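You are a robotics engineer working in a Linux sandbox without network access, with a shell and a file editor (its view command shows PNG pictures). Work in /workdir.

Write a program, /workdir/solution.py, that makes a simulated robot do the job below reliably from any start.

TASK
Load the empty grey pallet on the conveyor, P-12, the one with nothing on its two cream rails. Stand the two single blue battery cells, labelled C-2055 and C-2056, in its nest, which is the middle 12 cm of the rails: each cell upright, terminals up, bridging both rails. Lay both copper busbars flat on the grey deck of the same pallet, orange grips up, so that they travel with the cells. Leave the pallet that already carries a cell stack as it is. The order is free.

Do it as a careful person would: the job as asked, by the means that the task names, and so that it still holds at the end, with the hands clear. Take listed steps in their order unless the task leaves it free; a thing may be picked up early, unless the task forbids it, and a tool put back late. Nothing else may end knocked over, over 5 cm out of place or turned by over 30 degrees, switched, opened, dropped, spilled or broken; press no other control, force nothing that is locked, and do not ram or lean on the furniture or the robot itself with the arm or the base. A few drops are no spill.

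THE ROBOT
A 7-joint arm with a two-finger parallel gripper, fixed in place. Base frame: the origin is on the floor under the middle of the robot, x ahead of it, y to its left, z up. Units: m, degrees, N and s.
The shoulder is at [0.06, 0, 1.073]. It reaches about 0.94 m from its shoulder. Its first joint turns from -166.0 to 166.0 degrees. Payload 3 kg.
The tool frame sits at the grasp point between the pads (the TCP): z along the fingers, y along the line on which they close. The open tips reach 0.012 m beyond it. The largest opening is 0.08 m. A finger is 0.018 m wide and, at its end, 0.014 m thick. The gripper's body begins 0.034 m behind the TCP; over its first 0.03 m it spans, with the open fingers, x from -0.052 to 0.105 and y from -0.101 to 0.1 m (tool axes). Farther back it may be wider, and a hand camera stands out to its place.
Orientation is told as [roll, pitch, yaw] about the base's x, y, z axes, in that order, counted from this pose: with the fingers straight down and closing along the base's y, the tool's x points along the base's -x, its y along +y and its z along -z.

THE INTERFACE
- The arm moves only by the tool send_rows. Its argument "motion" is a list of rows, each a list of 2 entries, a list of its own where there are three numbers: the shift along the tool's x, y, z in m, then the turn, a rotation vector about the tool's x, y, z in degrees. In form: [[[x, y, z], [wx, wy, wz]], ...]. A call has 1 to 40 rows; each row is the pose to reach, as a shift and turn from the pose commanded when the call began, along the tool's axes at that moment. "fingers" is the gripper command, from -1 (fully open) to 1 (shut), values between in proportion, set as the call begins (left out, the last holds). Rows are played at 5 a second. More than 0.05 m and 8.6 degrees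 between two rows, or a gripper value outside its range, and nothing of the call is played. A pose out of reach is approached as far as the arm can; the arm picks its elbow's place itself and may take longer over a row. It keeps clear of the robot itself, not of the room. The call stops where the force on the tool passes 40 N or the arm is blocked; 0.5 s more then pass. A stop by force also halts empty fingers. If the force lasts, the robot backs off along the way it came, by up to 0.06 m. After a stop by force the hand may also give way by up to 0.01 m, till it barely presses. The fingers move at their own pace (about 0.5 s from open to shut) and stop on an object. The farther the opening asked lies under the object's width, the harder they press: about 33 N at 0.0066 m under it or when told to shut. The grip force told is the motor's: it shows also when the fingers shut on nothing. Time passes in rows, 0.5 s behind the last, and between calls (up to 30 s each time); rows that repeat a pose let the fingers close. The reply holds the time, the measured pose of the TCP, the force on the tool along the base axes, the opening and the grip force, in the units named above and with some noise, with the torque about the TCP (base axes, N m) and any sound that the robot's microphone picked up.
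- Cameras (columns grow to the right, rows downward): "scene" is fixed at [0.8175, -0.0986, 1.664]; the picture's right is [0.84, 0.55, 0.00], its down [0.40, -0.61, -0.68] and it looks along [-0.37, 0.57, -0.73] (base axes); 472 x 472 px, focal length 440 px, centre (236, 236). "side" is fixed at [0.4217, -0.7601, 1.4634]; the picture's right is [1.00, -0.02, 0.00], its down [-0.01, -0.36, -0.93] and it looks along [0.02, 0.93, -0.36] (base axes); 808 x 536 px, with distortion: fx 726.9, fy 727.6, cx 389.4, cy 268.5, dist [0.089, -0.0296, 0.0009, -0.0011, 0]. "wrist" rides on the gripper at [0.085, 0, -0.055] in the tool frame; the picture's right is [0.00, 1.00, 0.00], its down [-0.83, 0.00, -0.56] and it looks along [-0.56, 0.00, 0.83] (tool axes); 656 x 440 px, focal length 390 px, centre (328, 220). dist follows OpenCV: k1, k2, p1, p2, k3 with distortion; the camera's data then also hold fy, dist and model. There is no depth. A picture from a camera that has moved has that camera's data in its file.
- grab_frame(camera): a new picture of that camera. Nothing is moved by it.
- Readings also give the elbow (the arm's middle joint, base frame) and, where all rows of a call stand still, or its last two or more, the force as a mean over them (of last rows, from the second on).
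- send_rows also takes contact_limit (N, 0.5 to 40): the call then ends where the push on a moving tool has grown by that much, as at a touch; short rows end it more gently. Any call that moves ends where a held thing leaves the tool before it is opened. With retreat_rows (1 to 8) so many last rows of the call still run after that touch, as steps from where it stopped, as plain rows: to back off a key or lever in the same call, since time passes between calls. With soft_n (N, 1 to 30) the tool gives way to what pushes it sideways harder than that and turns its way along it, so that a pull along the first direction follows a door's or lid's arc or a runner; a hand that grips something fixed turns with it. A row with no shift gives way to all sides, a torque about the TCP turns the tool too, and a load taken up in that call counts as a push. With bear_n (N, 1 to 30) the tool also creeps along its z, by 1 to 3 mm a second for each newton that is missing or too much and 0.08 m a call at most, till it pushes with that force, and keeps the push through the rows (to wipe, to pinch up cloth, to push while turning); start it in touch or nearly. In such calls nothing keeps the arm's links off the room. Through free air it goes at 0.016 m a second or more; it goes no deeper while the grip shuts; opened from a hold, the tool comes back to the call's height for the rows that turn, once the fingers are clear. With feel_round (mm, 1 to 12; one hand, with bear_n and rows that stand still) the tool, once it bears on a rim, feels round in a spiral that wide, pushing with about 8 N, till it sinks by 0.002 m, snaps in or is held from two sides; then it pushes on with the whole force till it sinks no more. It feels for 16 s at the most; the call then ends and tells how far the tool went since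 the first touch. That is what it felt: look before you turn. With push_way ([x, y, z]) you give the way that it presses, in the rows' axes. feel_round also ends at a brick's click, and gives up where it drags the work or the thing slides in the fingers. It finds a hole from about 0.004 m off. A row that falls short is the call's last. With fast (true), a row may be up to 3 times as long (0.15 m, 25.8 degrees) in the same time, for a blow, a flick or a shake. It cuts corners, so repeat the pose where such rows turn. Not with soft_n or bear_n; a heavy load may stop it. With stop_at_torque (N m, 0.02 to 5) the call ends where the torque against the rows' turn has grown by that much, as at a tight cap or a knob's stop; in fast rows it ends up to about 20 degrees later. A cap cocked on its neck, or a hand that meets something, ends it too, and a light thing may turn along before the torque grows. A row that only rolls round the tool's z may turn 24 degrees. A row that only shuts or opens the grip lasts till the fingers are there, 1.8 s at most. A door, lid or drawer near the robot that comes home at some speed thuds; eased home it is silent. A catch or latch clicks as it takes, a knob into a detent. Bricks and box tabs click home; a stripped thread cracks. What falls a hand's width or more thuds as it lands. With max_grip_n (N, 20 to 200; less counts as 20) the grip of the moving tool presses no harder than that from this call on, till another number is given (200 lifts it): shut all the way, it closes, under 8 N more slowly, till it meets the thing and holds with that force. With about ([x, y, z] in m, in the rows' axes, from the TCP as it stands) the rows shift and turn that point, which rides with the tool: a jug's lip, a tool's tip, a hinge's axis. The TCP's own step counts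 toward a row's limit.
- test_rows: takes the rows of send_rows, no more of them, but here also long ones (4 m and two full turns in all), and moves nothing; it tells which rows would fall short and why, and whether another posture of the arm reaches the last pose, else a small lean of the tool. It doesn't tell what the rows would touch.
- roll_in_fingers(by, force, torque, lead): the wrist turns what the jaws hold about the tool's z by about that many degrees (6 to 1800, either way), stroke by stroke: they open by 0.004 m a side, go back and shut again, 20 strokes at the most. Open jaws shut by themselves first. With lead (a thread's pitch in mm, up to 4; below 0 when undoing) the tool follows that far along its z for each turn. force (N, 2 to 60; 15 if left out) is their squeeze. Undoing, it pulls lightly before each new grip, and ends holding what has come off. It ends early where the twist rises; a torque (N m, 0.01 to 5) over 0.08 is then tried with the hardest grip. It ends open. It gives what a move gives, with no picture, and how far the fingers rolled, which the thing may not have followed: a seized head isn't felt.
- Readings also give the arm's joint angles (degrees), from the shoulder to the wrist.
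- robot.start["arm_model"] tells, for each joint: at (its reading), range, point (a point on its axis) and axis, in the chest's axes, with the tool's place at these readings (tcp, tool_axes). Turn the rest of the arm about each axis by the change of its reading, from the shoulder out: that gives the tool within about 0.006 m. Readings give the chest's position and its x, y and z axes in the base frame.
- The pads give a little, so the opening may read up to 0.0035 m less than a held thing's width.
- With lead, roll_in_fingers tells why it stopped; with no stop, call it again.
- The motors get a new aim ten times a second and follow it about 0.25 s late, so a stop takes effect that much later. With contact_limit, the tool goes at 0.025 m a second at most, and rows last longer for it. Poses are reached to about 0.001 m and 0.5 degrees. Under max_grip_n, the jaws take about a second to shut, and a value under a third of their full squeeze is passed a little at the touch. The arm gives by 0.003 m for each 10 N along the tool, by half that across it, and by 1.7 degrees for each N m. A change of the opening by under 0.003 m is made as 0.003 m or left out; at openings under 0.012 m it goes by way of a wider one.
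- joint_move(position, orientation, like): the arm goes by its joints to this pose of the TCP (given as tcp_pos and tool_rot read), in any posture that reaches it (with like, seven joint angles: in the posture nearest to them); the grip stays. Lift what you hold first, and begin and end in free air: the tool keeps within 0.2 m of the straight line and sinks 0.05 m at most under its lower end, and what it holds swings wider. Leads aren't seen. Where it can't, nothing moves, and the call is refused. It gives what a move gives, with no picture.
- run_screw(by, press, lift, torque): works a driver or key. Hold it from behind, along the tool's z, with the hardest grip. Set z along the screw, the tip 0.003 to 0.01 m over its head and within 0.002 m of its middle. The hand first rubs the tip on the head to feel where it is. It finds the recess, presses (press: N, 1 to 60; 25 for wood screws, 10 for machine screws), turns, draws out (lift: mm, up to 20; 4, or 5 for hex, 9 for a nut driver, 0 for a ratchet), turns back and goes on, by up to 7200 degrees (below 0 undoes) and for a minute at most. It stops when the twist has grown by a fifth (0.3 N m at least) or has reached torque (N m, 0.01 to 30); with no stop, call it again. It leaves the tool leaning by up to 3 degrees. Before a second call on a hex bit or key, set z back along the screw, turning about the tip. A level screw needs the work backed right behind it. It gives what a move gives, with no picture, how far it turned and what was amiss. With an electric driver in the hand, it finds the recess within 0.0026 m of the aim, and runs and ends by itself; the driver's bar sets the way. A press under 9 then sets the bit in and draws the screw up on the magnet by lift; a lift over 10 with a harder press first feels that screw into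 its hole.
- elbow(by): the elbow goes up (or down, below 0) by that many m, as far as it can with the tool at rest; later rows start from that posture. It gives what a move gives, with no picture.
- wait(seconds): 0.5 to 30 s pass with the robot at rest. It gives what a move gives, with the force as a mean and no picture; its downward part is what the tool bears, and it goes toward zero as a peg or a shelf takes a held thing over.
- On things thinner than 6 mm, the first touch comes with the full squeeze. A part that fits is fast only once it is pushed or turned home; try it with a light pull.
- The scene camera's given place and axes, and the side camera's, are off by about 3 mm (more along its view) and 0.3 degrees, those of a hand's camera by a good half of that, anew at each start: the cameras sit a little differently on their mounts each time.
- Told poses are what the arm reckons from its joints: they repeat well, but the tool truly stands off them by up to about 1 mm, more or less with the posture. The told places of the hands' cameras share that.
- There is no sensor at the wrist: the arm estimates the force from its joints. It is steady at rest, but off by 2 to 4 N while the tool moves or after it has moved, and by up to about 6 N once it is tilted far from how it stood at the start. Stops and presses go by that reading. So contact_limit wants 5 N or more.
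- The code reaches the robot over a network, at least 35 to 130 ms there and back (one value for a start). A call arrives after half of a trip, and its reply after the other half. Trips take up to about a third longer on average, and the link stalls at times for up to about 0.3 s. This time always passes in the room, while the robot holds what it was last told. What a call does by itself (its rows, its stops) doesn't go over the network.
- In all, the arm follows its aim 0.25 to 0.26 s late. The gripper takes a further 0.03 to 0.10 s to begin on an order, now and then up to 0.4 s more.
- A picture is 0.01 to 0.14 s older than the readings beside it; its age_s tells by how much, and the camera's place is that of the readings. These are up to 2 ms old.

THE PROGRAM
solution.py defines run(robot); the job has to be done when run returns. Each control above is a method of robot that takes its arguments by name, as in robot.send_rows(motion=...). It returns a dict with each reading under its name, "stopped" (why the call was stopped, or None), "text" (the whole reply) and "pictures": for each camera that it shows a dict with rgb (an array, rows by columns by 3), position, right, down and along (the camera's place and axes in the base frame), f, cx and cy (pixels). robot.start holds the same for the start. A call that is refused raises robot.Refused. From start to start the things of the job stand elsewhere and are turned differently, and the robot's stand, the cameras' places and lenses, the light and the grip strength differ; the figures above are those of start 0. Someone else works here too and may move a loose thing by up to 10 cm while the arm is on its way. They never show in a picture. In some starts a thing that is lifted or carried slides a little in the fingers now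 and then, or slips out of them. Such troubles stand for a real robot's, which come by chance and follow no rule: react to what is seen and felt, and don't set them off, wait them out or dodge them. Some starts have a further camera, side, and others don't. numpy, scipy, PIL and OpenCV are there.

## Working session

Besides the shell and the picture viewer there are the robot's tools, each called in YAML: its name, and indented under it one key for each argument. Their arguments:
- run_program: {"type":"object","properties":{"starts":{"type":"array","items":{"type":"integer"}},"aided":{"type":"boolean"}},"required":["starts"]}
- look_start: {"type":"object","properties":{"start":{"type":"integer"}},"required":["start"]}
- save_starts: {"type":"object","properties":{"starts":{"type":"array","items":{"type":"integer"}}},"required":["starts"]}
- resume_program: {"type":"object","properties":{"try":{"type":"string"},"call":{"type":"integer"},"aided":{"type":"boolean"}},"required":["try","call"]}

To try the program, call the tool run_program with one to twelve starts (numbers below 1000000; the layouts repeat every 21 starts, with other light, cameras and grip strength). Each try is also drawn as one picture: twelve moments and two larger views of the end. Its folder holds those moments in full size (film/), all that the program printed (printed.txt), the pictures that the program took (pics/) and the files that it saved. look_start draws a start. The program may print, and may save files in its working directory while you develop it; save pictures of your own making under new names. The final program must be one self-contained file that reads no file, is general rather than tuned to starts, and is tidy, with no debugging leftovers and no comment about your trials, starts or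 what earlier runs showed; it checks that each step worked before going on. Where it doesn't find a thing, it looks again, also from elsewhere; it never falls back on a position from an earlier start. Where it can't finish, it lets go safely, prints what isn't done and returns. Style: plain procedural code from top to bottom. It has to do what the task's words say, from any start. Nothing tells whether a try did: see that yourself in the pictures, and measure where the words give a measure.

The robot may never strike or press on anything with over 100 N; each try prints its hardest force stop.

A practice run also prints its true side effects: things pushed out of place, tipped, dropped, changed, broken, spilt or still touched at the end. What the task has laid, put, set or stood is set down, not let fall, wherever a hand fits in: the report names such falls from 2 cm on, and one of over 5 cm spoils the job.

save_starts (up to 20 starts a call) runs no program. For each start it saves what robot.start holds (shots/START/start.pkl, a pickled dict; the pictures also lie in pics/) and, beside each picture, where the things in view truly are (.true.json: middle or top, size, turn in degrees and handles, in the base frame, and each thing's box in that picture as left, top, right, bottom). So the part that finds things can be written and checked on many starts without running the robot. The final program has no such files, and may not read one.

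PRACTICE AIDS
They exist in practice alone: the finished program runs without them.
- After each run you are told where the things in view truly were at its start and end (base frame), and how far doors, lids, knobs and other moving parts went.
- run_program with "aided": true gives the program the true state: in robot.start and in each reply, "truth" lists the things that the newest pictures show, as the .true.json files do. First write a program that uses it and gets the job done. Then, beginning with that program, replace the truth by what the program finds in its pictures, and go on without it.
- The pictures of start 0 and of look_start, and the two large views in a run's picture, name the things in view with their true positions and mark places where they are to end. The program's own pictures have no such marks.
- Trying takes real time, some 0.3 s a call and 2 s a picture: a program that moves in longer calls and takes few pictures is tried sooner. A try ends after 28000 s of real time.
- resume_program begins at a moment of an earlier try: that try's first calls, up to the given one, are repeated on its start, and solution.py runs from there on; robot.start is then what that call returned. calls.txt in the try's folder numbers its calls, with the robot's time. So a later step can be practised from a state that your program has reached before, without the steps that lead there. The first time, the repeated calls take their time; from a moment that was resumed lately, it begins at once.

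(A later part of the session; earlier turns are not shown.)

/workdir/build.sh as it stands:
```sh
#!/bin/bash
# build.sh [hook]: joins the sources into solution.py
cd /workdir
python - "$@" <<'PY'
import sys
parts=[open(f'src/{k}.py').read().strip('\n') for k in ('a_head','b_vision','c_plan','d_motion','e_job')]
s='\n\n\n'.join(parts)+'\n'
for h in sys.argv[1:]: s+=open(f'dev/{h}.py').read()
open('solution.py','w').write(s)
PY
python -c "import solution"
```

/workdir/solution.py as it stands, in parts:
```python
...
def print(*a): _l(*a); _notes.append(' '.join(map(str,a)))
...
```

```bash
cd /workdir && cat src/c_plan.py
```

```text
# ------------------------------------------------------------------ planning

def obstacles(job, thing):
    return [solid(other) for other in job["things"] if other is not thing]


def crowding(job, thing, hands, opening):
    """A cost for how tight these hand poses are; infinite where one can't be taken."""
    if not all(reachable(hand) for hand in hands):
        return np.inf
    points = np.vstack([transform(hand, skin(hand_shape(opening))) for hand in hands])
    fixed, loose = gap(points, station(job)), gap(points, obstacles(job, thing))
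    if fixed < 0.0009 or loose < -0.007:
        return np.inf
    return 300 * max(0, 0.008 - fixed) + 1000 * max(0, 0.006 - loose)


def cell_grips(thing):
    """Grips across an upright cell, at several depths and with the hand leaning."""
    found = []
    for yaw, lean, roll, depth, (opening, tightness) in product(
            (0, 180), (4, 0, 8, 12, 15, 18), (0, 5, -5, 10, -10), (0.026, 0.022, 0.018),
            ((0.044, 0), (0.037, 1), (0.033, 2.6))):
        grip = pose(z=0.0475 - depth, pitch=-lean, yaw=yaw)
        middle = transform(thing["pose"], grip[:3, 3])
        found.append({"pick": pose(*middle, roll, -lean, heading(thing["pose"][:3, 0]) + yaw),
                      "held": inv(grip), "width": 0.0265, "opening": opening,
                      "cost": abs(lean - 4) / 10 + abs(roll) / 2 + (0.026 - depth) * 400 + tightness})
    return found


def busbar_grips(thing, rough):
    """Grips across the sides or the ends of a busbar's grip. Rough ones may also be off its middle or askew."""
    level, lie = levelled(thing["pose"]), attitude(thing)
    lying = pose() if thing["pose"][2, 2] > np.cos(np.radians(6)) else inv(level) @ thing["pose"]
    ways = list(product((0, 180), [0.014 if lie == "side" else 0.025], (0, 0.01, -0.01, 0.02, -0.02)[:1 + 4 * rough],
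                        [0], (0, 15, -15, 30, -30, 45, -45)[:1 + 6 * rough]))
    if lie != "over":               # the fingers pass beside copper that stands on edge
        ways += product((90, -90), [0.044], [0], [0.008 * lying[1, 2] * (lie == "side")], (0, 12, -12)[:1 + 2 * rough])
    found = []
    for (yaw, width, along, aside, skew), lean, spare in product(
            ways, (0, -4, 4, -12, 12, -20, 20, -30, 27), (0.014, 0.008)[:1 + rough]):
        tips = pose(along, aside, along * lying[2, 0] - 0.0005 + 0.009 * abs(np.sin(np.radians(lean))))
        square, askew = (tips @ pose(pitch=-lean, yaw=yaw + turn) @ pose(z=0.012) for turn in (0, skew))
        span = (width + 0.018 * abs(np.sin(np.radians(skew)))) / np.cos(np.radians(skew))
        if not aside or abs(lean) < 15:
            found.append({"pick": level @ askew, "held": inv(square) @ lying, "width": width, "opening": span + spare,
                          "cost": abs(lean) / 10 + abs(skew) / 3 + 300 * (abs(along) + abs(aside) + 0.014 - spare)})
    return found


def grips(thing, rough=False):
    """The ways to take a thing from above, the cheapest first.

    "pick" is the hand's pose, "held" the thing's pose in the hand once the pads
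    have squared it up, "width" what the fingers then span.
    """
    found = cell_grips(thing) if thing["kind"] == "cell" else busbar_grips(thing, rough)
    found = [dict(grip, cost=grip["cost"] + abs(wrist_turn(grip["pick"])) / 100)
             for grip in found if reachable(raised(grip["pick"], 0.035))]
    return sorted(found, key=lambda grip: grip["cost"])


def distrust(job, pick):
    """A cost for each earlier try at much the same pose that has failed."""
    return 4 * sum(distance(pick, tried) < 0.012 and norm(pick[:3, :3] - tried[:3, :3]) < 0.08
                   for tried in job["failed"])


def picking_cost(job, thing, grip):
    return grip["cost"] + distrust(job, grip["pick"]) + crowding(job, thing, [grip["pick"]], grip["opening"])


def laying_cost(job, thing, grip, goal):
    """The cost of leaving a thing at the goal with this grip."""
    hand = goal @ inv(grip["held"])
    if not reachable(raised(hand, 0.025)):
        return np.inf
    if gap(transform(goal, skin(SHAPES[thing["kind"]], 0.008)), obstacles(job, thing)) < 0.003:
        return np.inf
    return crowding(job, thing, [hand], grip["width"] + RELEASE) + abs(wrist_turn(hand)) / 50


def plan_loading(job, thing):
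    """The cheapest way to bring an upright thing to a free place on the pallet."""
    best = None
    for grip in grips(thing):
        if best and grip["cost"] > best["picking"] + 1:
            break
        picking = picking_cost(job, thing, grip)
        if picking == np.inf or (best and picking > best["picking"] + 1):
            continue
        for (rank, (x, y, z, yaw)), flip in product(enumerate(PLACES[thing["kind"]]), (0, 180)):
            goal = job["pallet"] @ pose(x, y, z, yaw=yaw + flip)
            laying = laying_cost(job, thing, grip, goal) + 3 * rank
            if laying < np.inf and (not best or picking + laying < best["cost"]):
                best = dict(grip, action="carry", goal=goal, cost=picking + laying, picking=picking)
    return best


def roomiest(job, thing, plans):
    """Of these ways to take the hand to a pose and along a path from there, the one with the most room."""
    for plan in plans:
        plan["cost"] += crowding(job, thing, [plan["pick"], *plan["path"]], plan["opening"])
        plan["cost"] += distrust(job, plan["pick"]) + abs(wrist_turn(plan["pick"])) / 100
    best = min(plans, key=lambda plan: plan["cost"], default=None)
    return best if best and best["cost"] < np.inf else None


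def swung(foot, side, angle):
    """The hand at the terminal of a cell that is swung up by this angle from lying flat, about its foot."""
    cos, sin = np.cos(np.radians(angle)), np.sin(np.radians(angle))
    return foot @ pose(0.093 * cos - 0.012 * sin + 0.009, side, 0.093 * sin + 0.012 * cos + 0.012)


def plan_raising(job, thing):
    """Stand up a cell that lies flat, which is too wide for the jaws, by one of its terminals.

    The sides of the fingers come against the cell's top and pinch the terminal.
    They lift it a little, draw the cell to a free place on the tray, or on the
    pallet if it lies there, and swing it up about its foot.
    """
    yaw = heading(thing["pose"][:3, 2])
    here = pose(*(transform(thing["pose"], (0, 0, -0.0475)) - (0, 0, 0.01325)), yaw=yaw)
    lift = np.clip(np.degrees(np.arcsin(thing["pose"][2, 2])) + 12, 12, 40)
    feet = [pose(*spot, yaw=yaw) for spot in tray_spots(job, thing)]
    if here[2, 3] > DECK_Z - 0.01:
        standing = transform(pose(-0.01325, 0, 0.0555, yaw=90), skin(SHAPES["cell"], 0.005))
        feet = [foot for foot in here @ pose(np.arange(-0.02, 0.05, 0.01))
                if gap(transform(foot, standing), obstacles(job, thing) + station(job)) > 0.004]
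    plans = []
    for foot, end, flip in product(feet, (0.055, -0.055), (0, 180)):
        terminal = pose(*transform(thing["pose"], (end, 0, 0.0435)), yaw=yaw)
        side = (inv(here) @ terminal)[1, 3]
        path = [terminal @ pose(0.016, 0, 0.01), terminal @ pose(0.005, 0, 0.01), swung(here, side, lift),
                *(swung(foot, side, angle) for angle in np.linspace(lift, 86, 6))]
        pick, *path = (hand @ pose(yaw=flip) for hand in path)
        plans.append({"action": "pivot", "pick": pick, "path": path, "width": 0.022, "opening": 0.033,
                      "cost": 20 * distance(foot, here)})
    return roomiest(job, thing, plans)


def plan_tipping(job, thing):
    """Roll a fallen busbar over by a quarter turn, toward lying on its copper.

    The sides of the fingers come against the copper, pinch the ends of the grip
    and lean over till the busbar is past its balance.
    """
    centre = thing["pose"][:3, 3]
    if attitude(thing) == "side":
        ways, copper, edge, height = [heading(-thing["pose"][:3, 2])], 0.004, 0.007, 0.0125
    else:
        across = heading(thing["pose"][:3, 1])
        ways, copper, edge, height = [across, across + 180], -0.0105, 0.0125, 0.007
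    plans = []
    for yaw in ways:
        ground = pose(*centre[:2], centre[2] - height, yaw=yaw)
        corner = pose(z=0.0065, pitch=-15) @ pose(-0.009, 0, 0.012)
        hinge = ground @ pose(edge + 0.004, 0, 0.002)
        arc = [hinge @ pose(pitch=angle) @ pose(copper + 0.001 - edge) @ corner for angle in (0, 15, 30, 45, 62)]
        plans.append({"action": "pivot", "pick": ground @ pose(copper - 0.005) @ corner,
                      "path": [ground @ pose(copper + 0.005) @ corner, *arc],
                      "width": 0.044, "opening": 0.054, "cost": 0})
    return roomiest(job, thing, plans)


def plan_direct(job, thing):
    """The next step for a thing from where it lies, or None."""
    if attitude(thing) == "upright":
        return plan_loading(job, thing)
    return (plan_raising if thing["kind"] == "cell" else plan_tipping)(job, thing)


def tray_spots(job, thing):
    """Free places along the middle of the tray, those nearest to the robot first."""
    spots = transform(job["pallet"], [(x, y, TRAY_Z) for x, y in product(
        (-0.025, 0.015), np.arange(-0.70, -0.48, 0.03))])
    others = obstacles(job, thing)
    free = [spot for spot in spots if gap(spot[None], others) > 0.06]
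    return sorted(free, key=lambda spot: norm(spot - SHOULDER))


def plan_shifting(job, thing):
    """A move to a place on the tray from which the thing's next step can be done."""
    lie = attitude(thing)
    if thing["kind"] == "cell" and lie != "upright":
        return None
    rated = []
    for grip in grips(thing, rough=True):
        if len(rated) == 2 and grip["cost"] > rated[-1][0]:
            break
        rated = sorted(rated + [(picking_cost(job, thing, grip), grip)], key=lambda pair: pair[0])[:2]
    rated = [pair for pair in rated if pair[0] < np.inf]
    height = 0.0475 if thing["kind"] == "cell" else 0.0125 if lie == "side" else 0.007
    roll = {"upright": 0, "side": 90 * np.sign(thing["pose"][2, 1]), "over": 180}[lie]
    for spot in tray_spots(job, thing):
        plans = []
        for (picking, grip), turn in product(rated, range(0, 360, 45)):
            goal = pose(*spot[:2], TRAY_Z + height, roll, 0, heading(job["pallet"][:3, 0]) + turn)
            laying = laying_cost(job, thing, grip, goal)
            moved = dict(thing, pose=goal)
            then = dict(job, things=[moved if other is thing else other for other in job["things"]])
            sequel = laying < np.inf and plan_direct(then, moved)
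            if sequel:
                plans.append(dict(grip, action="carry", goal=goal, cost=picking + laying + sequel["cost"]))
        if plans:
            return min(plans, key=lambda plan: plan["cost"])
    return None


def plan_dragging(job, thing):
    """Press on a thing that the fingers can't get around, and draw it toward where they can.

    On the tray that is a free place, in the well its middle. The hand fits into
    the well only with its jaws across the belts, so a busbar that lies that way
    is also turned: square if it can be taken by its ends, else lengthwise.
    """
    centre, lie = thing["pose"][:3, 3], attitude(thing)
    height = RESTS[thing["kind"]][lie][1]
    draws = []
    if abs(centre[2] - height - TRAY_Z) < 0.02 and transform(inv(job["pallet"]), centre)[1] < -0.344:
        draws = [(spot, 0, range(0, 360, 30)) for spot in tray_spots(job, thing)[:2]]
    elif centre[2] + height < TRAY_Z:
        draws = [(transform(job["pallet"], (-0.002, -0.298, 0)), 0, range(0, 360, 15))]
        yaw = (heading((inv(job["pallet"]) @ thing["pose"])[:3, 0]) + 90) % 180 - 90
        if abs(yaw) < 50:
            turn, y = (40 if yaw > -25 else -40, -0.305) if lie == "over" else (-yaw, -0.314)
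            yaws = yaw + np.add(*grid((90, 270), (-25, -12, 0, 12, 25)))
            draws.append((transform(job["pallet"], (-0.005, y, 0)), turn, yaws))
    plans = []
    for spot, turn, yaws in draws:
        way = (spot - centre) * (1, 1, 0)
        way *= 0.07 / max(0.07, norm(way))
        for yaw, lean, along in product(yaws, (0, 10, 18, 30), (0,) if turn else (0, 0.018, -0.018)):
            tips = transform(thing["pose"], (along, 0, 0)) + (0, 0, height + 0.004 + 0.009 * np.sin(np.radians(lean)))
            pick, end = (pose(*(tips + share * way), 0, -lean, heading(job["pallet"][:3, 0]) + yaw + share * turn)
                         @ pose(z=0.012) for share in (0, 1))
            plans.append({"action": "drag", "pick": pick, "path": [end], "width": 0, "opening": 0.02 if turn else 0,
                          "cost": lean / 10 + 100 * abs(along) + (0 if turn else 6)})
    return roomiest(job, thing, plans)


def plan_step(job, thing):
    return plan_direct(job, thing) or plan_shifting(job, thing) or plan_dragging(job, thing)


def plan_looking(job, thing):
    """For a thing that seems out of the fingers' reach: only a place over it, for a closer look."""
    picks = [pose(*thing["pose"][:3, 3], yaw=heading(job["pallet"][:3, 0]) + yaw) @ pose(0.01, 0, 0.04)
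             for yaw in (90, 0, -90, 45)]
    plans = [{"pick": pick, "cost": distrust(job, pick)} for pick in picks if not in_place(job, thing)]
    return min(plans, key=lambda plan: plan["cost"], default=None)


def choose_step(job):
    """The thing to deal with next and the plan for it.

    Cells come first, as they stand in the way. A thing that has given much trouble waits for the others.
    """
    waiting = [thing for thing in job["things"] if not settled(job, thing)]
    easy = [thing for thing in waiting if sum(distance(thing["pose"], pick) < 0.07 for pick in job["failed"]) < 3]
    order = [*product(PLACES, (plan_direct, plan_shifting)), *product(PLACES, (plan_dragging, plan_looking))]
    for things, (kind, planner) in product((easy, waiting), order):
        plans = [(thing, planner(job, thing)) for thing in things if thing["kind"] == kind]
        plans = [(thing, plan) for thing, plan in plans if plan]
        if plans:
            return min(plans, key=lambda pair: pair[1]["cost"])
    return None, None
```

```bash
cd /workdir && cat src/d_motion.py src/e_job.py
```

```text
# -------------------------------------------------------------------- motion

def hand_pose(job):
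    return pose(*job["reply"]["tcp_pos"], *job["reply"]["tool_rot"])


def follow(job, path, **options):
    """Move the hand through the poses. False if the robot stopped or fell behind on the way."""
    while path:
        rows, path = between(hand_pose(job), path[0]) + path[1:20], path[20:]
        if len(rows) > 22:
            return False
        steps = inv(hand_pose(job)) @ np.array(rows + rows[-1:])
        turns = Rotation.from_matrix(steps[:, :3, :3]).as_rotvec(degrees=True)
        motion = np.stack([steps[:, :3, 3], turns], 1) * TOOL_AXES
        try:
            job["reply"] = job["robot"].send_rows(motion=motion.tolist(), **options)
        except job["robot"].Refused:
            return False
        if job["reply"]["stopped"]:
            return False
    return True


def through(job, waypoints, step=0.04, **options):
    path = [hand_pose(job)]
    for waypoint in waypoints:
        path += between(path[-1], waypoint, step)
    return follow(job, path[1:], **options)


def set_fingers(job, opening, force=200):
    """Open or shut the fingers where the hand stands; gives the opening reached."""
    job["reply"] = job["robot"].send_rows(motion=[[[0, 0, 0], [0, 0, 0]]] * 3,
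                                          fingers=1 - opening / 0.04, max_grip_n=force)
    return job["reply"]["opening"]


def holds(job, width, wider=0.004):
    return -0.004 < job["reply"]["opening"] - width < wider and job["reply"]["finger_force"] > 8


def room(hands, points, solids):
    return min(gap(transform(hand, points), solids) for hand in hands)


def route(job, goal, thing=None, held=None):
    """Waypoints up, aside, across and down to the goal: wide of the post and over all else."""
    start = hand_pose(job)
    points = skin(hand_shape(0.08 if held is None else job["reply"]["opening"]))
    if held is not None:
        points = np.vstack([points, transform(held, skin(SHAPES[thing["kind"]]))])
    *solids, post = obstacles(job, thing) + station(job)
    sidestep = max((pose(*(-width * job["pallet"][:3, 0])) for width in (0, 0.03, 0.06, 0.09)),
                   key=lambda step: round(min(0.04, room(between(step @ start, goal, 0.02), points, [post])), 2))
    least = 0.014 if held is None else max(0.002, room([goal], points, solids) - 0.001)
    for height in np.arange(min(max(start[2, 3], goal[2, 3]), CEILING - 0.01), CEILING, 0.01):
        first, aside, last = (drawn_in(raised(hand, height - hand[2, 3]))
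                              for hand in (start, sidestep @ start, goal))
        if all(room([hand], points, solids) > min(0.014, least + 0.2 * distance(hand, last))
               for hand in [first, *between(first, aside, 0.02), *between(aside, last, 0.02)]):
            break
    return [raised(start, np.clip(first[2, 3] - start[2, 3], 0, 0.03)), first, aside, last, goal]


def travel(job, goal):
    """Take the empty hand to the goal, or as far over it as is free, opening it once it has risen clear."""
    waypoints = route(job, drawn_in(goal))
    if room(waypoints[-1:], skin(hand_shape(0.08)), obstacles(job, None) + station(job)[:-1]) < 0.01:
        waypoints.pop()
    if distance(hand_pose(job), waypoints[1]) > 0.005 and not through(job, waypoints[:2], 0.015):
        return False
    return through(job, waypoints[2:], fingers=-1)


def lower(job, goal, tolerance, step=0.005, force=10):
    """Go gently to the goal, stopping at a touch. False if that comes too early."""
    for _ in range(2):
        through(job, [goal], step, contact_limit=force)
        if distance(hand_pose(job), goal) < tolerance:
            return True
    return False


def tidy_elbow(job):
    """Bring the elbow back over the arm if it has swung out to the side."""
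    joints, hand = job["reply"]["joint angles"], hand_pose(job)
    if abs(joints[2]) > 30:
        like = [heading(hand[:3, 3] - SHOULDER), 0, 0, joints[3], 0, joints[5], -wrist_turn(hand)]
        try:
            job["reply"] = job["robot"].joint_move(position=list(job["reply"]["tcp_pos"]),
                                                   orientation=list(job["reply"]["tool_rot"]), like=like)
        except job["robot"].Refused:
            pass


# ------------------------------------------------------------------- the job

def look(job):
    """A view from the wrist camera, with what the hand hides marked."""
    hand = hand_pose(job)
    picture = job["robot"].grab_frame(camera="wrist")["pictures"]["wrist"]
    view = make_view(dict(picture, position=picture["position"] - hand[:3, :3] @ job["bias"]))
    return screened(view, [(hand, hand_shape(job["reply"]["opening"]))])


def viewpoint(job, view):
    return job["pallet"] @ pose(*view[:3], yaw=view[3])


def sight_pallet(job, place):
    """The pallet's pose as it appears from this place near it, or None."""
    if not travel(job, viewpoint(job, place)):
        return None
    view = look(job)
    seen = measure_pallet(view, job["pallet"])
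    return seen if rating(view, MODELS["pallet"], seen) > LEAST_SCORE["pallet"] else None


def calibrate(job, seen):
    """Work out how far the wrist camera is off its told place, and so where the pallet truly is.

    The camera's offset turns with the hand, so a second look with the hand turned sets it apart.
    """
    job["pallet"] = raised(seen, -seen[2, 3])
    sightings = [(hand_pose(job), seen)]
    again = sight_pallet(job, VIEW_ALONG_RAILS)
    if again is None or distance(again, seen) > 0.015:
        job["bias"] = np.array([0, 0, seen[2, 3]])
        return
    sightings.append((hand_pose(job), again))
    equations = np.vstack([np.c_[np.eye(3, 2), hand[:3, :3]] for hand, _ in sightings])
    answer = np.linalg.lstsq(equations, np.r_[seen[:3, 3], again[:3, 3]], rcond=None)[0]
    job["pallet"], job["bias"] = pose(*answer[:2], yaw=heading(seen[:3, 0] + again[:3, 0])), answer[2:]


def find_pallet(job):
    """Spot the empty pallet from afar and measure it from close by. False if no look shows it."""
    for azimuth in (None, 0, 40, 80, -40):
        if azimuth is not None:
            through(job, [raised(hand_pose(job), 1.25 - hand_pose(job)[2, 3]),
                          pose(yaw=azimuth) @ pose(0.45, 0, 1.25)])
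        for camera in ("scene", "wrist"):
            job["pallet"] = spot_pallet(make_view(job["robot"].grab_frame(camera=camera)["pictures"][camera]))
            seen = None if job["pallet"] is None else sight_pallet(job, VIEWS[0])
            if seen is not None:
                calibrate(job, seen)
                return True
    return False


def check_pallet(job, view):
    """Follow the pallet if the view shows that it stands elsewhere now."""
    score = rating(view, MODELS["pallet"], job["pallet"])
    if score < 0.25:
        seen = measure_pallet(view, job["pallet"])
        if rating(view, MODELS["pallet"], seen) > score + 0.15:
            job["pallet"] = raised(seen, -seen[2, 3])


def survey(job, least_views):
    """List the things on the pallet and the tray, looking from further sides while one is missing or unclear."""
    found = []
    for count, place in enumerate(VIEWS, 1):
        if travel(job, viewpoint(job, place)):
            view = look(job)
            if count == 1:
                check_pallet(job, view)
            found += find_things(view, job["pallet"])
            tidy_elbow(job)
        clear = [thing for thing in distinct(found)
                 if in_place(job, thing) or (thing["score"] > 0.5 and count >= max(2, least_views))]
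        if len(clear) == 4:
            break
    job["things"] = distinct(found)


def approach(job, thing, plan):
    """Look at the thing from close by, plan anew and bring the hand over it. Gives the new plan, or None."""
    hover = HOVER[thing["kind"]]
    if not travel(job, plan["pick"] @ pose(z=hover)):
        return None
    view = screened(look(job), obstacles(job, thing) + [(job["pallet"], SHAPES["pallet"])])
    seen = remeasure(view, job["pallet"], thing)
    if seen is None:
        print(f"The {thing['kind']} is not where it was seen.")
        return None
    thing.update(seen)
    plan = None if settled(job, thing) else plan_step(job, thing)
    if plan and through(job, route(job, drawn_in(raised(plan["pick"], hover))), fingers=1 - plan["opening"] / 0.04):
        return plan
    return None


def check_hold(job, thing, plan, along, down):
    """The thing's pose in the hand as it is now, or None if the fingers don't have it."""
    if not holds(job, plan["width"]):
        print(f"The {thing['kind']} is not in the fingers.")
        return None
    if thing["kind"] == "busbar":
        return plan["held"]
    return measure_held(look(job), hand_pose(job), plan["held"], along, down)


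def set_down(job, target, width):
    """Lower the hand till what it holds rests; where that comes too high, try a little to each side."""
    for shift in (0, 0.003, -0.003, 0):
        hand = pose(*(shift * job["pallet"][:3, 0])) @ target
        height = max(0.015, hand_pose(job)[2, 3] - target[2, 3] + 0.004) if job["reply"]["stopped"] else 0.015
        through(job, [raised(hand, height)], 0.005, contact_limit=12)
        if lower(job, raised(hand, -0.02), 0.024, step=0.002, force=8) or not holds(job, width):
            return


def carry(job, thing, plan):
    """Take the thing that the fingers are around and set it down at the plan's goal.

    If it slides in the fingers as it is lifted, or the way is barred, it is set back.
    """
    set_fingers(job, 0)
    held = check_hold(job, thing, plan, 0.06, 0.004)
    if held is None or abs(held[0, 3] - plan["held"][0, 3]) > 0.008:
        job["failed"].append(plan["pick"])
        return False
    through(job, route(job, raised(plan["goal"] @ inv(held), 0.025), thing, held)[:2], 0.02)
    held = check_hold(job, thing, plan, 0.012, 0.03)
    if held is None:
        return False
    firm = distance(held, plan["held"]) < 0.01
    arrived = firm and through(job, route(job, raised(plan["goal"] @ inv(held), 0.025), thing, held), 0.03)
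    goal = plan["goal"] if arrived else plan["pick"] @ plan["held"]
    if not arrived and holds(job, plan["width"]):
        print(f"The {thing['kind']} is set back, to be taken anew.")
        through(job, route(job, raised(goal @ inv(held), 0.025), thing, held), 0.02)
    held = check_hold(job, thing, plan, 0.012, 0.03)
    if held is None:
        return False
    set_down(job, goal @ inv(held), plan["width"])
    if not holds(job, plan["width"]):
        return False
    thing["pose"] = hand_pose(job) @ held
    job["laid"].append(thing["pose"])
    return arrived


def pivot(job, thing, plan):
    """Pinch the fallen thing that the fingers are beside and turn it along the plan's path."""
    through(job, plan["path"][:1], 0.003)
    set_fingers(job, 0, force=25)
    if not holds(job, plan["width"], wider=0.007):
        print(f"The fallen {thing['kind']} is not in the fingers.")
        job["failed"].append(plan["pick"])
        return False
    return through(job, plan["path"][1:], 0.008)


def drag(job, thing, plan):
    """Press the fingertips on the thing under them and draw it along the plan's path.

    Nothing tells the hand whether the thing has followed, so this counts as a setback.
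    """
    through(job, [raised(plan["pick"], -0.015)], 0.002, contact_limit=6)
    sunk = hand_pose(job)[2, 3] - plan["pick"][2, 3]
    if sunk > -0.013:
        through(job, [raised(hand, sunk) for hand in plan["path"]], 0.003, bear_n=10, contact_limit=22)
    job["failed"].append(plan["pick"])
    return False


def let_go(job, width):
    """Open the fingers a little and draw the hand up."""
    set_fingers(job, min(0.08, max(width, job["reply"]["opening"]) + RELEASE))
    hand = hand_pose(job)
    through(job, [raised(hand, 0.03), drawn_in(raised(hand, 0.06))], 0.015)


def take_step(job, thing, plan):
    """Do the next step for a thing. False if it didn't go through."""
    first, plan = plan, approach(job, thing, plan)
    if not plan:
        job["failed"].append(first["pick"])
        return False
    if lower(job, raised(plan["pick"], 0.035), 0.004) and lower(job, plan["pick"], 0.004):
        done = {"carry": carry, "pivot": pivot, "drag": drag}[plan["action"]](job, thing, plan)
        let_go(job, plan["width"])
    else:
        print(f"The hand met something on its way down to the {thing['kind']}.")
        job["failed"].append(plan["pick"])
        done = False
        through(job, [drawn_in(raised(hand_pose(job), 0.05))], 0.015)
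    return done


def report(job):
    for kind, name in (("cell", "cells stand in the nest"), ("busbar", "busbars lie on the deck")):
        count = sum(thing["kind"] == kind and in_place(job, thing) for thing in job["things"])
        print(f"{'Done' if count == 2 else 'Not done'}: {count} of 2 {name}.")


def run(robot):
    job = {"robot": robot, "reply": robot.start, "bias": np.zeros(3), "things": [], "failed": [], "laid": []}
    if not find_pallet(job):
        print("Not done: the empty pallet was not found, so nothing is loaded.")
        return
    setbacks = 0
    for steps_left in range(MOST_STEPS, -1, -1):
        survey(job, setbacks)
        thing, plan = choose_step(job)
        loaded = not thing and sum(in_place(job, other) for other in job["things"]) == 4
        if loaded or setbacks == MOST_SETBACKS or not steps_left:
            break
        setbacks = 0 if thing and take_step(job, thing, plan) else setbacks + 1
    report(job)
```

```bash
cd /workdir && ./build.sh && wc -l solution.py && grep -n "truth\|open(\|pickle\|imwrite" solution.py; python - <<'PY'
import ast,re
src=open('solution.py').read()
t=ast.parse(src)
names=[n.name for n in t.body if isinstance(n,ast.FunctionDef)]
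for n in t.body:
    if isinstance(n,ast.Assign):
        for tg in n.targets:
            for x in ast.walk(tg):
                if isinstance(x,ast.Name): names.append(x.id)
for n in names:
    if len(re.findall(r'\b'+n+r'\b',src))<2: print('unused',n)
# unused locals/args
for f in t.body:
    if isinstance(f,ast.FunctionDef):
        st={x.id for x in ast.walk(f) if isinstance(x,ast.Name) and isinstance(x.ctx,ast.Store)}|{a.arg for a in f.args.args}
        ld={x.id for x in ast.walk(f) if isinstance(x,ast.Name) and isinstance(x.ctx,ast.Load)}
        if st-ld-{'_'}: print(f.name,st-ld-{'_'})
PY
cp solution.py final_v1.py; md5sum solution.py; cat dev/brief.sh
```

```text
1101 solution.py
unused run
drag {'thing'}
3df497b0a7d694936e8541f2667cb646  solution.py
#!/bin/bash
grep -E "close|plan|left the|^The|^Not" /workdir/runs/$1/log.txt | sed -E 's/stopped in row [0-9]+: the held thing left the tool.*\[ *([-0-9.e+]+) +([-0-9.e+]+) +([-0-9.e+]+) *\] \[.*/SLIP \1 \2 \3/; s/follow False \[[^]]*\]//' | cut -c1-85 | paste -s -d' ' | sed 's/   close/\nclose/g' | tr -s ' ' | cut -c1-190 | head -${2:-14}
```

run_program:
  starts: [400,401,402,403,404,405,406,407,408,409,410,411]

```text
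start 400: the program ran to its end; ended at 251 s after 101 calls; force stops 0; side effects: none; picture: runs/049_start400/film.png
truly, at the start (base frame, m): copper busbar middle [0.772, -0.487, 0.858], turned -6.0 degrees; workpiece pallet middle [0.757, 0.228, 0.916], turned 0.0 degrees; copper busbar middle [0.682, -0.388, 0.859], turned 131.0 degrees; battery cell middle [0.776, -0.218, 0.9], turned -168.0 degrees; pallet P-12 nest top [0.757, 0.237, 0.951], turned 0.0 degrees; battery cell middle [0.772, -0.287, 0.9], turned -7.0 degrees
truly, at the end (base frame, m): copper busbar middle [0.736, 0.08, 0.906], turned 90.0 degrees; workpiece pallet middle [0.757, 0.228, 0.916], turned 0.0 degrees; copper busbar middle [0.771, 0.08, 0.906], turned 90.0 degrees; battery cell middle [0.755, 0.268, 0.998], turned -180.0 degrees; pallet P-12 nest top [0.757, 0.237, 0.951], turned 0.0 degrees; battery cell middle [0.756, 0.2, 0.998], turned 0.0 degrees
Done: 2 of 2 cells stand in the nest.
Done: 2 of 2 busbars lie on the deck.

start 401: the program ran to its end; ended at 288 s after 121 calls; force stops 0; side effects: none; picture: runs/049_start401/film.png
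truly, at the start (base frame, m): copper busbar middle [0.721, 0.138, 0.86], turned 152.0 degrees; workpiece pallet middle [0.303, 0.697, 0.916], turned 45.0 degrees; copper busbar middle [0.822, 0.254, 0.859], turned -110.0 degrees; battery cell middle [0.569, 0.343, 0.9], turned 45.0 degrees; pallet P-12 nest top [0.297, 0.703, 0.951], turned 45.0 degrees; battery cell middle [0.695, 0.35, 0.9], turned 66.0 degrees
truly, at the end (base frame, m): copper busbar middle [0.414, 0.602, 0.906], turned 135.0 degrees; workpiece pallet middle [0.303, 0.697, 0.916], turned 45.0 degrees; copper busbar middle [0.393, 0.581, 0.906], turned -45.0 degrees; battery cell middle [0.321, 0.68, 0.998], turned 45.0 degrees; pallet P-12 nest top [0.297, 0.703, 0.951], turned 45.0 degrees; battery cell middle [0.271, 0.726, 0.998], turned 45.0 degrees
The cell is not in the fingers.
Done: 2 of 2 cells stand in the nest.
Done: 2 of 2 busbars lie on the deck.

start 402: the program ran to its end; ended at 440 s after 172 calls; force stops 0; side effects: none; picture: runs/049_start402/film.png
truly, at the start (base frame, m): copper busbar middle [0.774, 0.382, 0.859], turned 68.0 degrees; workpiece pallet middle [0.304, 0.767, 0.916], turned 45.0 degrees; copper busbar middle [0.828, 0.269, 0.859], turned 89.0 degrees; battery cell middle [0.598, 0.441, 0.898], turned -150.0 degrees; pallet P-12 nest top [0.297, 0.774, 0.951], turned 45.0 degrees; battery cell middle [0.611, 0.337, 0.9], turned -118.0 degrees
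truly, at the end (base frame, m): copper busbar middle [0.394, 0.65, 0.906], turned -45.0 degrees; workpiece pallet middle [0.304, 0.767, 0.916], turned 45.0 degrees; copper busbar middle [0.415, 0.671, 0.906], turned 135.0 degrees; battery cell middle [0.322, 0.748, 0.998], turned -135.0 degrees; pallet P-12 nest top [0.297, 0.774, 0.951], turned 45.0 degrees; battery cell middle [0.274, 0.796, 0.998], turned -135.0 degrees; cell stack middle [0.889, 0.548, 0.985], turned 45.0 degrees; workpiece pallet middle [0.895, 0.541, 0.902], turned 45.0 degrees
The busbar is not in the fingers.
The busbar is not in the fingers.
Done: 2 of 2 cells stand in the nest.
Done: 2 of 2 busbars lie on the deck.

start 403: the program ran to its end; ended at 412 s after 159 calls; force stops 0; side effects: none; picture: runs/049_start403/film.png
truly, at the start (base frame, m): copper busbar middle [0.69, -0.334, 0.859], turned 160.0 degrees; workpiece pallet middle [0.757, 0.328, 0.916], turned 0.0 degrees; copper busbar middle [0.752, -0.275, 0.858], turned 10.0 degrees; battery cell middle [0.713, -0.207, 0.9], turned -17.0 degrees; pallet P-12 nest top [0.757, 0.337, 0.951], turned 0.0 degrees; battery cell middle [0.793, -0.127, 0.9], turned 2.0 degrees
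truly, at the end (base frame, m): copper busbar middle [0.737, 0.183, 0.906], turned -90.0 degrees; workpiece pallet middle [0.757, 0.328, 0.916], turned 0.0 degrees; copper busbar middle [0.77, 0.182, 0.906], turned 90.0 degrees; battery cell middle [0.757, 0.369, 0.998], turned 0.0 degrees; pallet P-12 nest top [0.757, 0.337, 0.951], turned 0.0 degrees; battery cell middle [0.757, 0.303, 0.998], turned 0.0 degrees; cell stack middle [1.016, -0.241, 0.985], turned 0.0 degrees; workpiece pallet middle [1.016, -0.25, 0.902], turned 0.0 degrees
The busbar is not in the fingers.
The busbar is not in the fingers.
The busbar is not in the fingers.
The busbar is not in the fingers.
Done: 2 of 2 cells stand in the nest.
Done: 2 of 2 busbars lie on the deck.

start 404: the program ran to its end; ended at 206 s after 85 calls; force stops 0; side effects: none; picture: runs/049_start404/film.png
truly, at the start (base frame, m): copper busbar middle [0.739, 0.149, 0.859], turned 69.0 degrees; workpiece pallet middle [0.339, 0.661, 0.916], turned 45.0 degrees; copper busbar middle [0.867, 0.192, 0.859], turned -85.0 degrees; battery cell middle [0.661, 0.306, 0.898], turned -44.0 degrees; pallet P-12 nest top [0.332, 0.667, 0.951], turned 45.0 degrees; battery cell middle [0.7, 0.338, 0.898], turned 140.0 degrees
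truly, at the end (base frame, m): copper busbar middle [0.451, 0.566, 0.906], turned 135.0 degrees; workpiece pallet middle [0.339, 0.661, 0.916], turned 45.0 degrees; copper busbar middle [0.429, 0.545, 0.906], turned 135.0 degrees; battery cell middle [0.357, 0.641, 0.998], turned 45.0 degrees; pallet P-12 nest top [0.332, 0.667, 0.951], turned 45.0 degrees; battery cell middle [0.308, 0.689, 0.998], turned -135.0 degrees
Done: 2 of 2 cells stand in the nest.
Done: 2 of 2 busbars lie on the deck.

start 405: the program ran to its end; ended at 421 s after 174 calls; force stops 0; side effects: none; picture: runs/049_start405/film.png
truly, at the start (base frame, m): copper busbar middle [0.704, -0.445, 0.859], turned -134.0 degrees; workpiece pallet middle [0.757, 0.278, 0.916], turned 0.0 degrees; copper busbar middle [0.796, -0.355, 0.858], turned 100.0 degrees; battery cell middle [0.723, -0.16, 0.9], turned 0.0 degrees; pallet P-12 nest top [0.757, 0.287, 0.951], turned 0.0 degrees; battery cell middle [0.731, -0.239, 0.898], turned -157.0 degrees
truly, at the end (base frame, m): copper busbar middle [0.769, 0.131, 0.906], turned -90.0 degrees; workpiece pallet middle [0.757, 0.278, 0.916], turned 0.0 degrees; copper busbar middle [0.738, 0.131, 0.906], turned 89.0 degrees; battery cell middle [0.758, 0.319, 0.998], turned 0.0 degrees; pallet P-12 nest top [0.757, 0.287, 0.951], turned 0.0 degrees; battery cell middle [0.757, 0.251, 0.998], turned -180.0 degrees
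The cell is not in the fingers.
The cell is not in the fingers.
The busbar is not in the fingers.
The busbar is not in the fingers.
The busbar is not in the fingers.
Done: 2 of 2 cells stand in the nest.
Done: 2 of 2 busbars lie on the deck.

start 406: the program ran to its end; ended at 246 s after 103 calls; force stops 0; side effects: none; picture: runs/049_start406/film.png
truly, at the start (base frame, m): copper busbar middle [0.712, 0.223, 0.86], turned -161.0 degrees; workpiece pallet middle [0.339, 0.732, 0.916], turned 45.0 degrees; copper busbar middle [0.879, 0.281, 0.859], turned -180.0 degrees; battery cell middle [0.684, 0.404, 0.898], turned 8.0 degrees; pallet P-12 nest top [0.332, 0.738, 0.951], turned 45.0 degrees; battery cell middle [0.73, 0.33, 0.898], turned 45.0 degrees
truly, at the end (base frame, m): copper busbar middle [0.45, 0.637, 0.906], turned 135.0 degrees; workpiece pallet middle [0.339, 0.732, 0.916], turned 45.0 degrees; copper busbar middle [0.427, 0.613, 0.906], turned -45.0 degrees; battery cell middle [0.309, 0.761, 0.998], turned 45.0 degrees; pallet P-12 nest top [0.332, 0.738, 0.951], turned 45.0 degrees; battery cell middle [0.356, 0.713, 0.998], turned 45.0 degrees
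Done: 2 of 2 cells stand in the nest.
Done: 2 of 2 busbars lie on the deck.

start 407: the program ran to its end; ended at 211 s after 91 calls; force stops 0; side effects: none; picture: runs/049_start407/film.png
truly, at the start (base frame, m): copper busbar middle [0.75, 0.353, 0.859], turned -48.0 degrees; workpiece pallet middle [0.303, 0.697, 0.916], turned 45.0 degrees; copper busbar middle [0.734, 0.146, 0.86], turned 61.0 degrees; battery cell middle [0.575, 0.369, 0.9], turned 54.0 degrees; pallet P-12 nest top [0.297, 0.703, 0.951], turned 45.0 degrees; battery cell middle [0.612, 0.266, 0.9], turned 87.0 degrees
truly, at the end (base frame, m): copper busbar middle [0.414, 0.602, 0.906], turned -45.0 degrees; workpiece pallet middle [0.303, 0.697, 0.916], turned 45.0 degrees; copper busbar middle [0.391, 0.579, 0.906], turned 135.0 degrees; battery cell middle [0.321, 0.68, 0.998], turned 45.0 degrees; pallet P-12 nest top [0.297, 0.703, 0.951], turned 45.0 degrees; battery cell middle [0.273, 0.728, 0.998], turned 45.0 degrees
Done: 2 of 2 cells stand in the nest.
Done: 2 of 2 busbars lie on the deck.

start 408: the program ran to its end; ended at 338 s after 134 calls; force stops 0; side effects: none; picture: runs/049_start408/film.png
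truly, at the start (base frame, m): copper busbar middle [0.822, -0.013, 0.859], turned 107.0 degrees; workpiece pallet middle [0.339, 0.52, 0.916], turned 45.0 degrees; copper busbar middle [0.88, 0.038, 0.859], turned -37.0 degrees; battery cell middle [0.686, 0.21, 0.9], turned -106.0 degrees; pallet P-12 nest top [0.332, 0.526, 0.951], turned 45.0 degrees; battery cell middle [0.728, 0.123, 0.898], turned -136.0 degrees
truly, at the end (base frame, m): copper busbar middle [0.449, 0.428, 0.906], turned 135.0 degrees; workpiece pallet middle [0.339, 0.52, 0.916], turned 45.0 degrees; copper busbar middle [0.429, 0.405, 0.906], turned -46.0 degrees; battery cell middle [0.307, 0.551, 0.998], turned -135.0 degrees; pallet P-12 nest top [0.332, 0.526, 0.951], turned 45.0 degrees; battery cell middle [0.355, 0.503, 0.998], turned -135.0 degrees
The busbar is not in the fingers.
The busbar is not in the fingers.
Done: 2 of 2 cells stand in the nest.
Done: 2 of 2 busbars lie on the deck.

start 409: the program ran to its end; ended at 325 s after 132 calls; force stops 0; side effects: none; picture: runs/049_start409/film.png
truly, at the start (base frame, m): copper busbar middle [0.689, 0.187, 0.86], turned 26.0 degrees; workpiece pallet middle [0.303, 0.697, 0.916], turned 45.0 degrees; copper busbar middle [0.785, 0.247, 0.858], turned -135.0 degrees; battery cell middle [0.587, 0.322, 0.899], turned 119.0 degrees; pallet P-12 nest top [0.297, 0.703, 0.951], turned 45.0 degrees; battery cell middle [0.711, 0.339, 0.898], turned -20.0 degrees
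truly, at the end (base frame, m): copper busbar middle [0.392, 0.577, 0.906], turned 135.0 degrees; workpiece pallet middle [0.303, 0.697, 0.916], turned 45.0 degrees; copper busbar middle [0.415, 0.601, 0.906], turned -45.0 degrees; battery cell middle [0.322, 0.678, 0.998], turned 45.0 degrees; pallet P-12 nest top [0.297, 0.703, 0.951], turned 45.0 degrees; battery cell middle [0.274, 0.726, 0.998], turned 45.0 degrees
The cell is not in the fingers.
Done: 2 of 2 cells stand in the nest.
Done: 2 of 2 busbars lie on the deck.

start 410: the program ran to its end; ended at 243 s after 100 calls; force stops 0; side effects: none; picture: runs/049_start410/film.png
truly, at the start (base frame, m): copper busbar middle [0.733, 0.155, 0.858], turned 136.0 degrees; workpiece pallet middle [0.303, 0.697, 0.916], turned 45.0 degrees; copper busbar middle [0.789, 0.259, 0.858], turned -13.0 degrees; battery cell middle [0.648, 0.354, 0.898], turned -144.0 degrees; pallet P-12 nest top [0.297, 0.703, 0.951], turned 45.0 degrees; battery cell middle [0.702, 0.295, 0.898], turned -137.0 degrees
truly, at the end (base frame, m): copper busbar middle [0.416, 0.603, 0.906], turned 135.0 degrees; workpiece pallet middle [0.303, 0.697, 0.916], turned 45.0 degrees; copper busbar middle [0.394, 0.58, 0.906], turned -45.0 degrees; battery cell middle [0.274, 0.726, 0.998], turned -135.0 degrees; pallet P-12 nest top [0.297, 0.703, 0.951], turned 45.0 degrees; battery cell middle [0.322, 0.678, 0.998], turned -135.0 degrees
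The busbar is not in the fingers.
Done: 2 of 2 cells stand in the nest.
Done: 2 of 2 busbars lie on the deck.

start 411: the program ran to its end; ended at 252 s after 102 calls; force stops 0; side effects: none; picture: runs/049_start411/film.png
truly, at the start (base frame, m): copper busbar middle [0.765, 0.024, 0.858], turned -82.0 degrees; workpiece pallet middle [0.339, 0.52, 0.916], turned 45.0 degrees; copper busbar middle [0.874, 0.066, 0.859], turned 168.0 degrees; battery cell middle [0.635, 0.154, 0.9], turned 39.0 degrees; pallet P-12 nest top [0.332, 0.526, 0.951], turned 45.0 degrees; battery cell middle [0.733, 0.14, 0.9], turned 27.0 degrees
truly, at the end (base frame, m): copper busbar middle [0.45, 0.427, 0.906], turned -45.0 degrees; workpiece pallet middle [0.339, 0.52, 0.916], turned 45.0 degrees; copper busbar middle [0.425, 0.403, 0.906], turned 135.0 degrees; battery cell middle [0.355, 0.502, 0.998], turned 45.0 degrees; pallet P-12 nest top [0.332, 0.526, 0.951], turned 45.0 degrees; battery cell middle [0.307, 0.55, 0.998], turned 45.0 degrees
Done: 2 of 2 cells stand in the nest.
Done: 2 of 2 busbars lie on the deck.
```

```bash
cd /workdir && ls runs/049_start403 && head -30 runs/049_start403/calls.txt | cut -c1-220; grep -c . runs/049_start403/calls.txt; cat runs/049_start403/printed.txt | head -30
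```

```text
calls.txt
film
film.png
pics
printed.txt
solution.py
1 0.1 s grab_frame
2 4.8 s send_rows
3 5.0 s grab_frame
4 9.5 s send_rows
5 9.6 s grab_frame
6 14.1 s send_rows
7 14.2 s grab_frame
8 20.4 s send_rows
9 20.4 s grab_frame
10 29.2 s send_rows
11 29.2 s grab_frame
12 31.7 s send_rows
13 34.3 s send_rows
14 36.6 s send_rows
15 38.0 s send_rows
16 38.1 s grab_frame
17 41.3 s send_rows
18 41.4 s grab_frame
19 46.8 s send_rows
20 48.4 s send_rows
21 48.5 s grab_frame
22 50.4 s send_rows
23 53.3 s send_rows
24 54.5 s send_rows
25 56.4 s send_rows
26 59.5 s send_rows
27 60.8 s send_rows
28 60.9 s grab_frame
29 67.7 s send_rows
30 67.8 s grab_frame
159
The busbar is not in the fingers.
The busbar is not in the fingers.
The busbar is not in the fingers.
The busbar is not in the fingers.
Done: 2 of 2 cells stand in the nest.
Done: 2 of 2 busbars lie on the deck.
```

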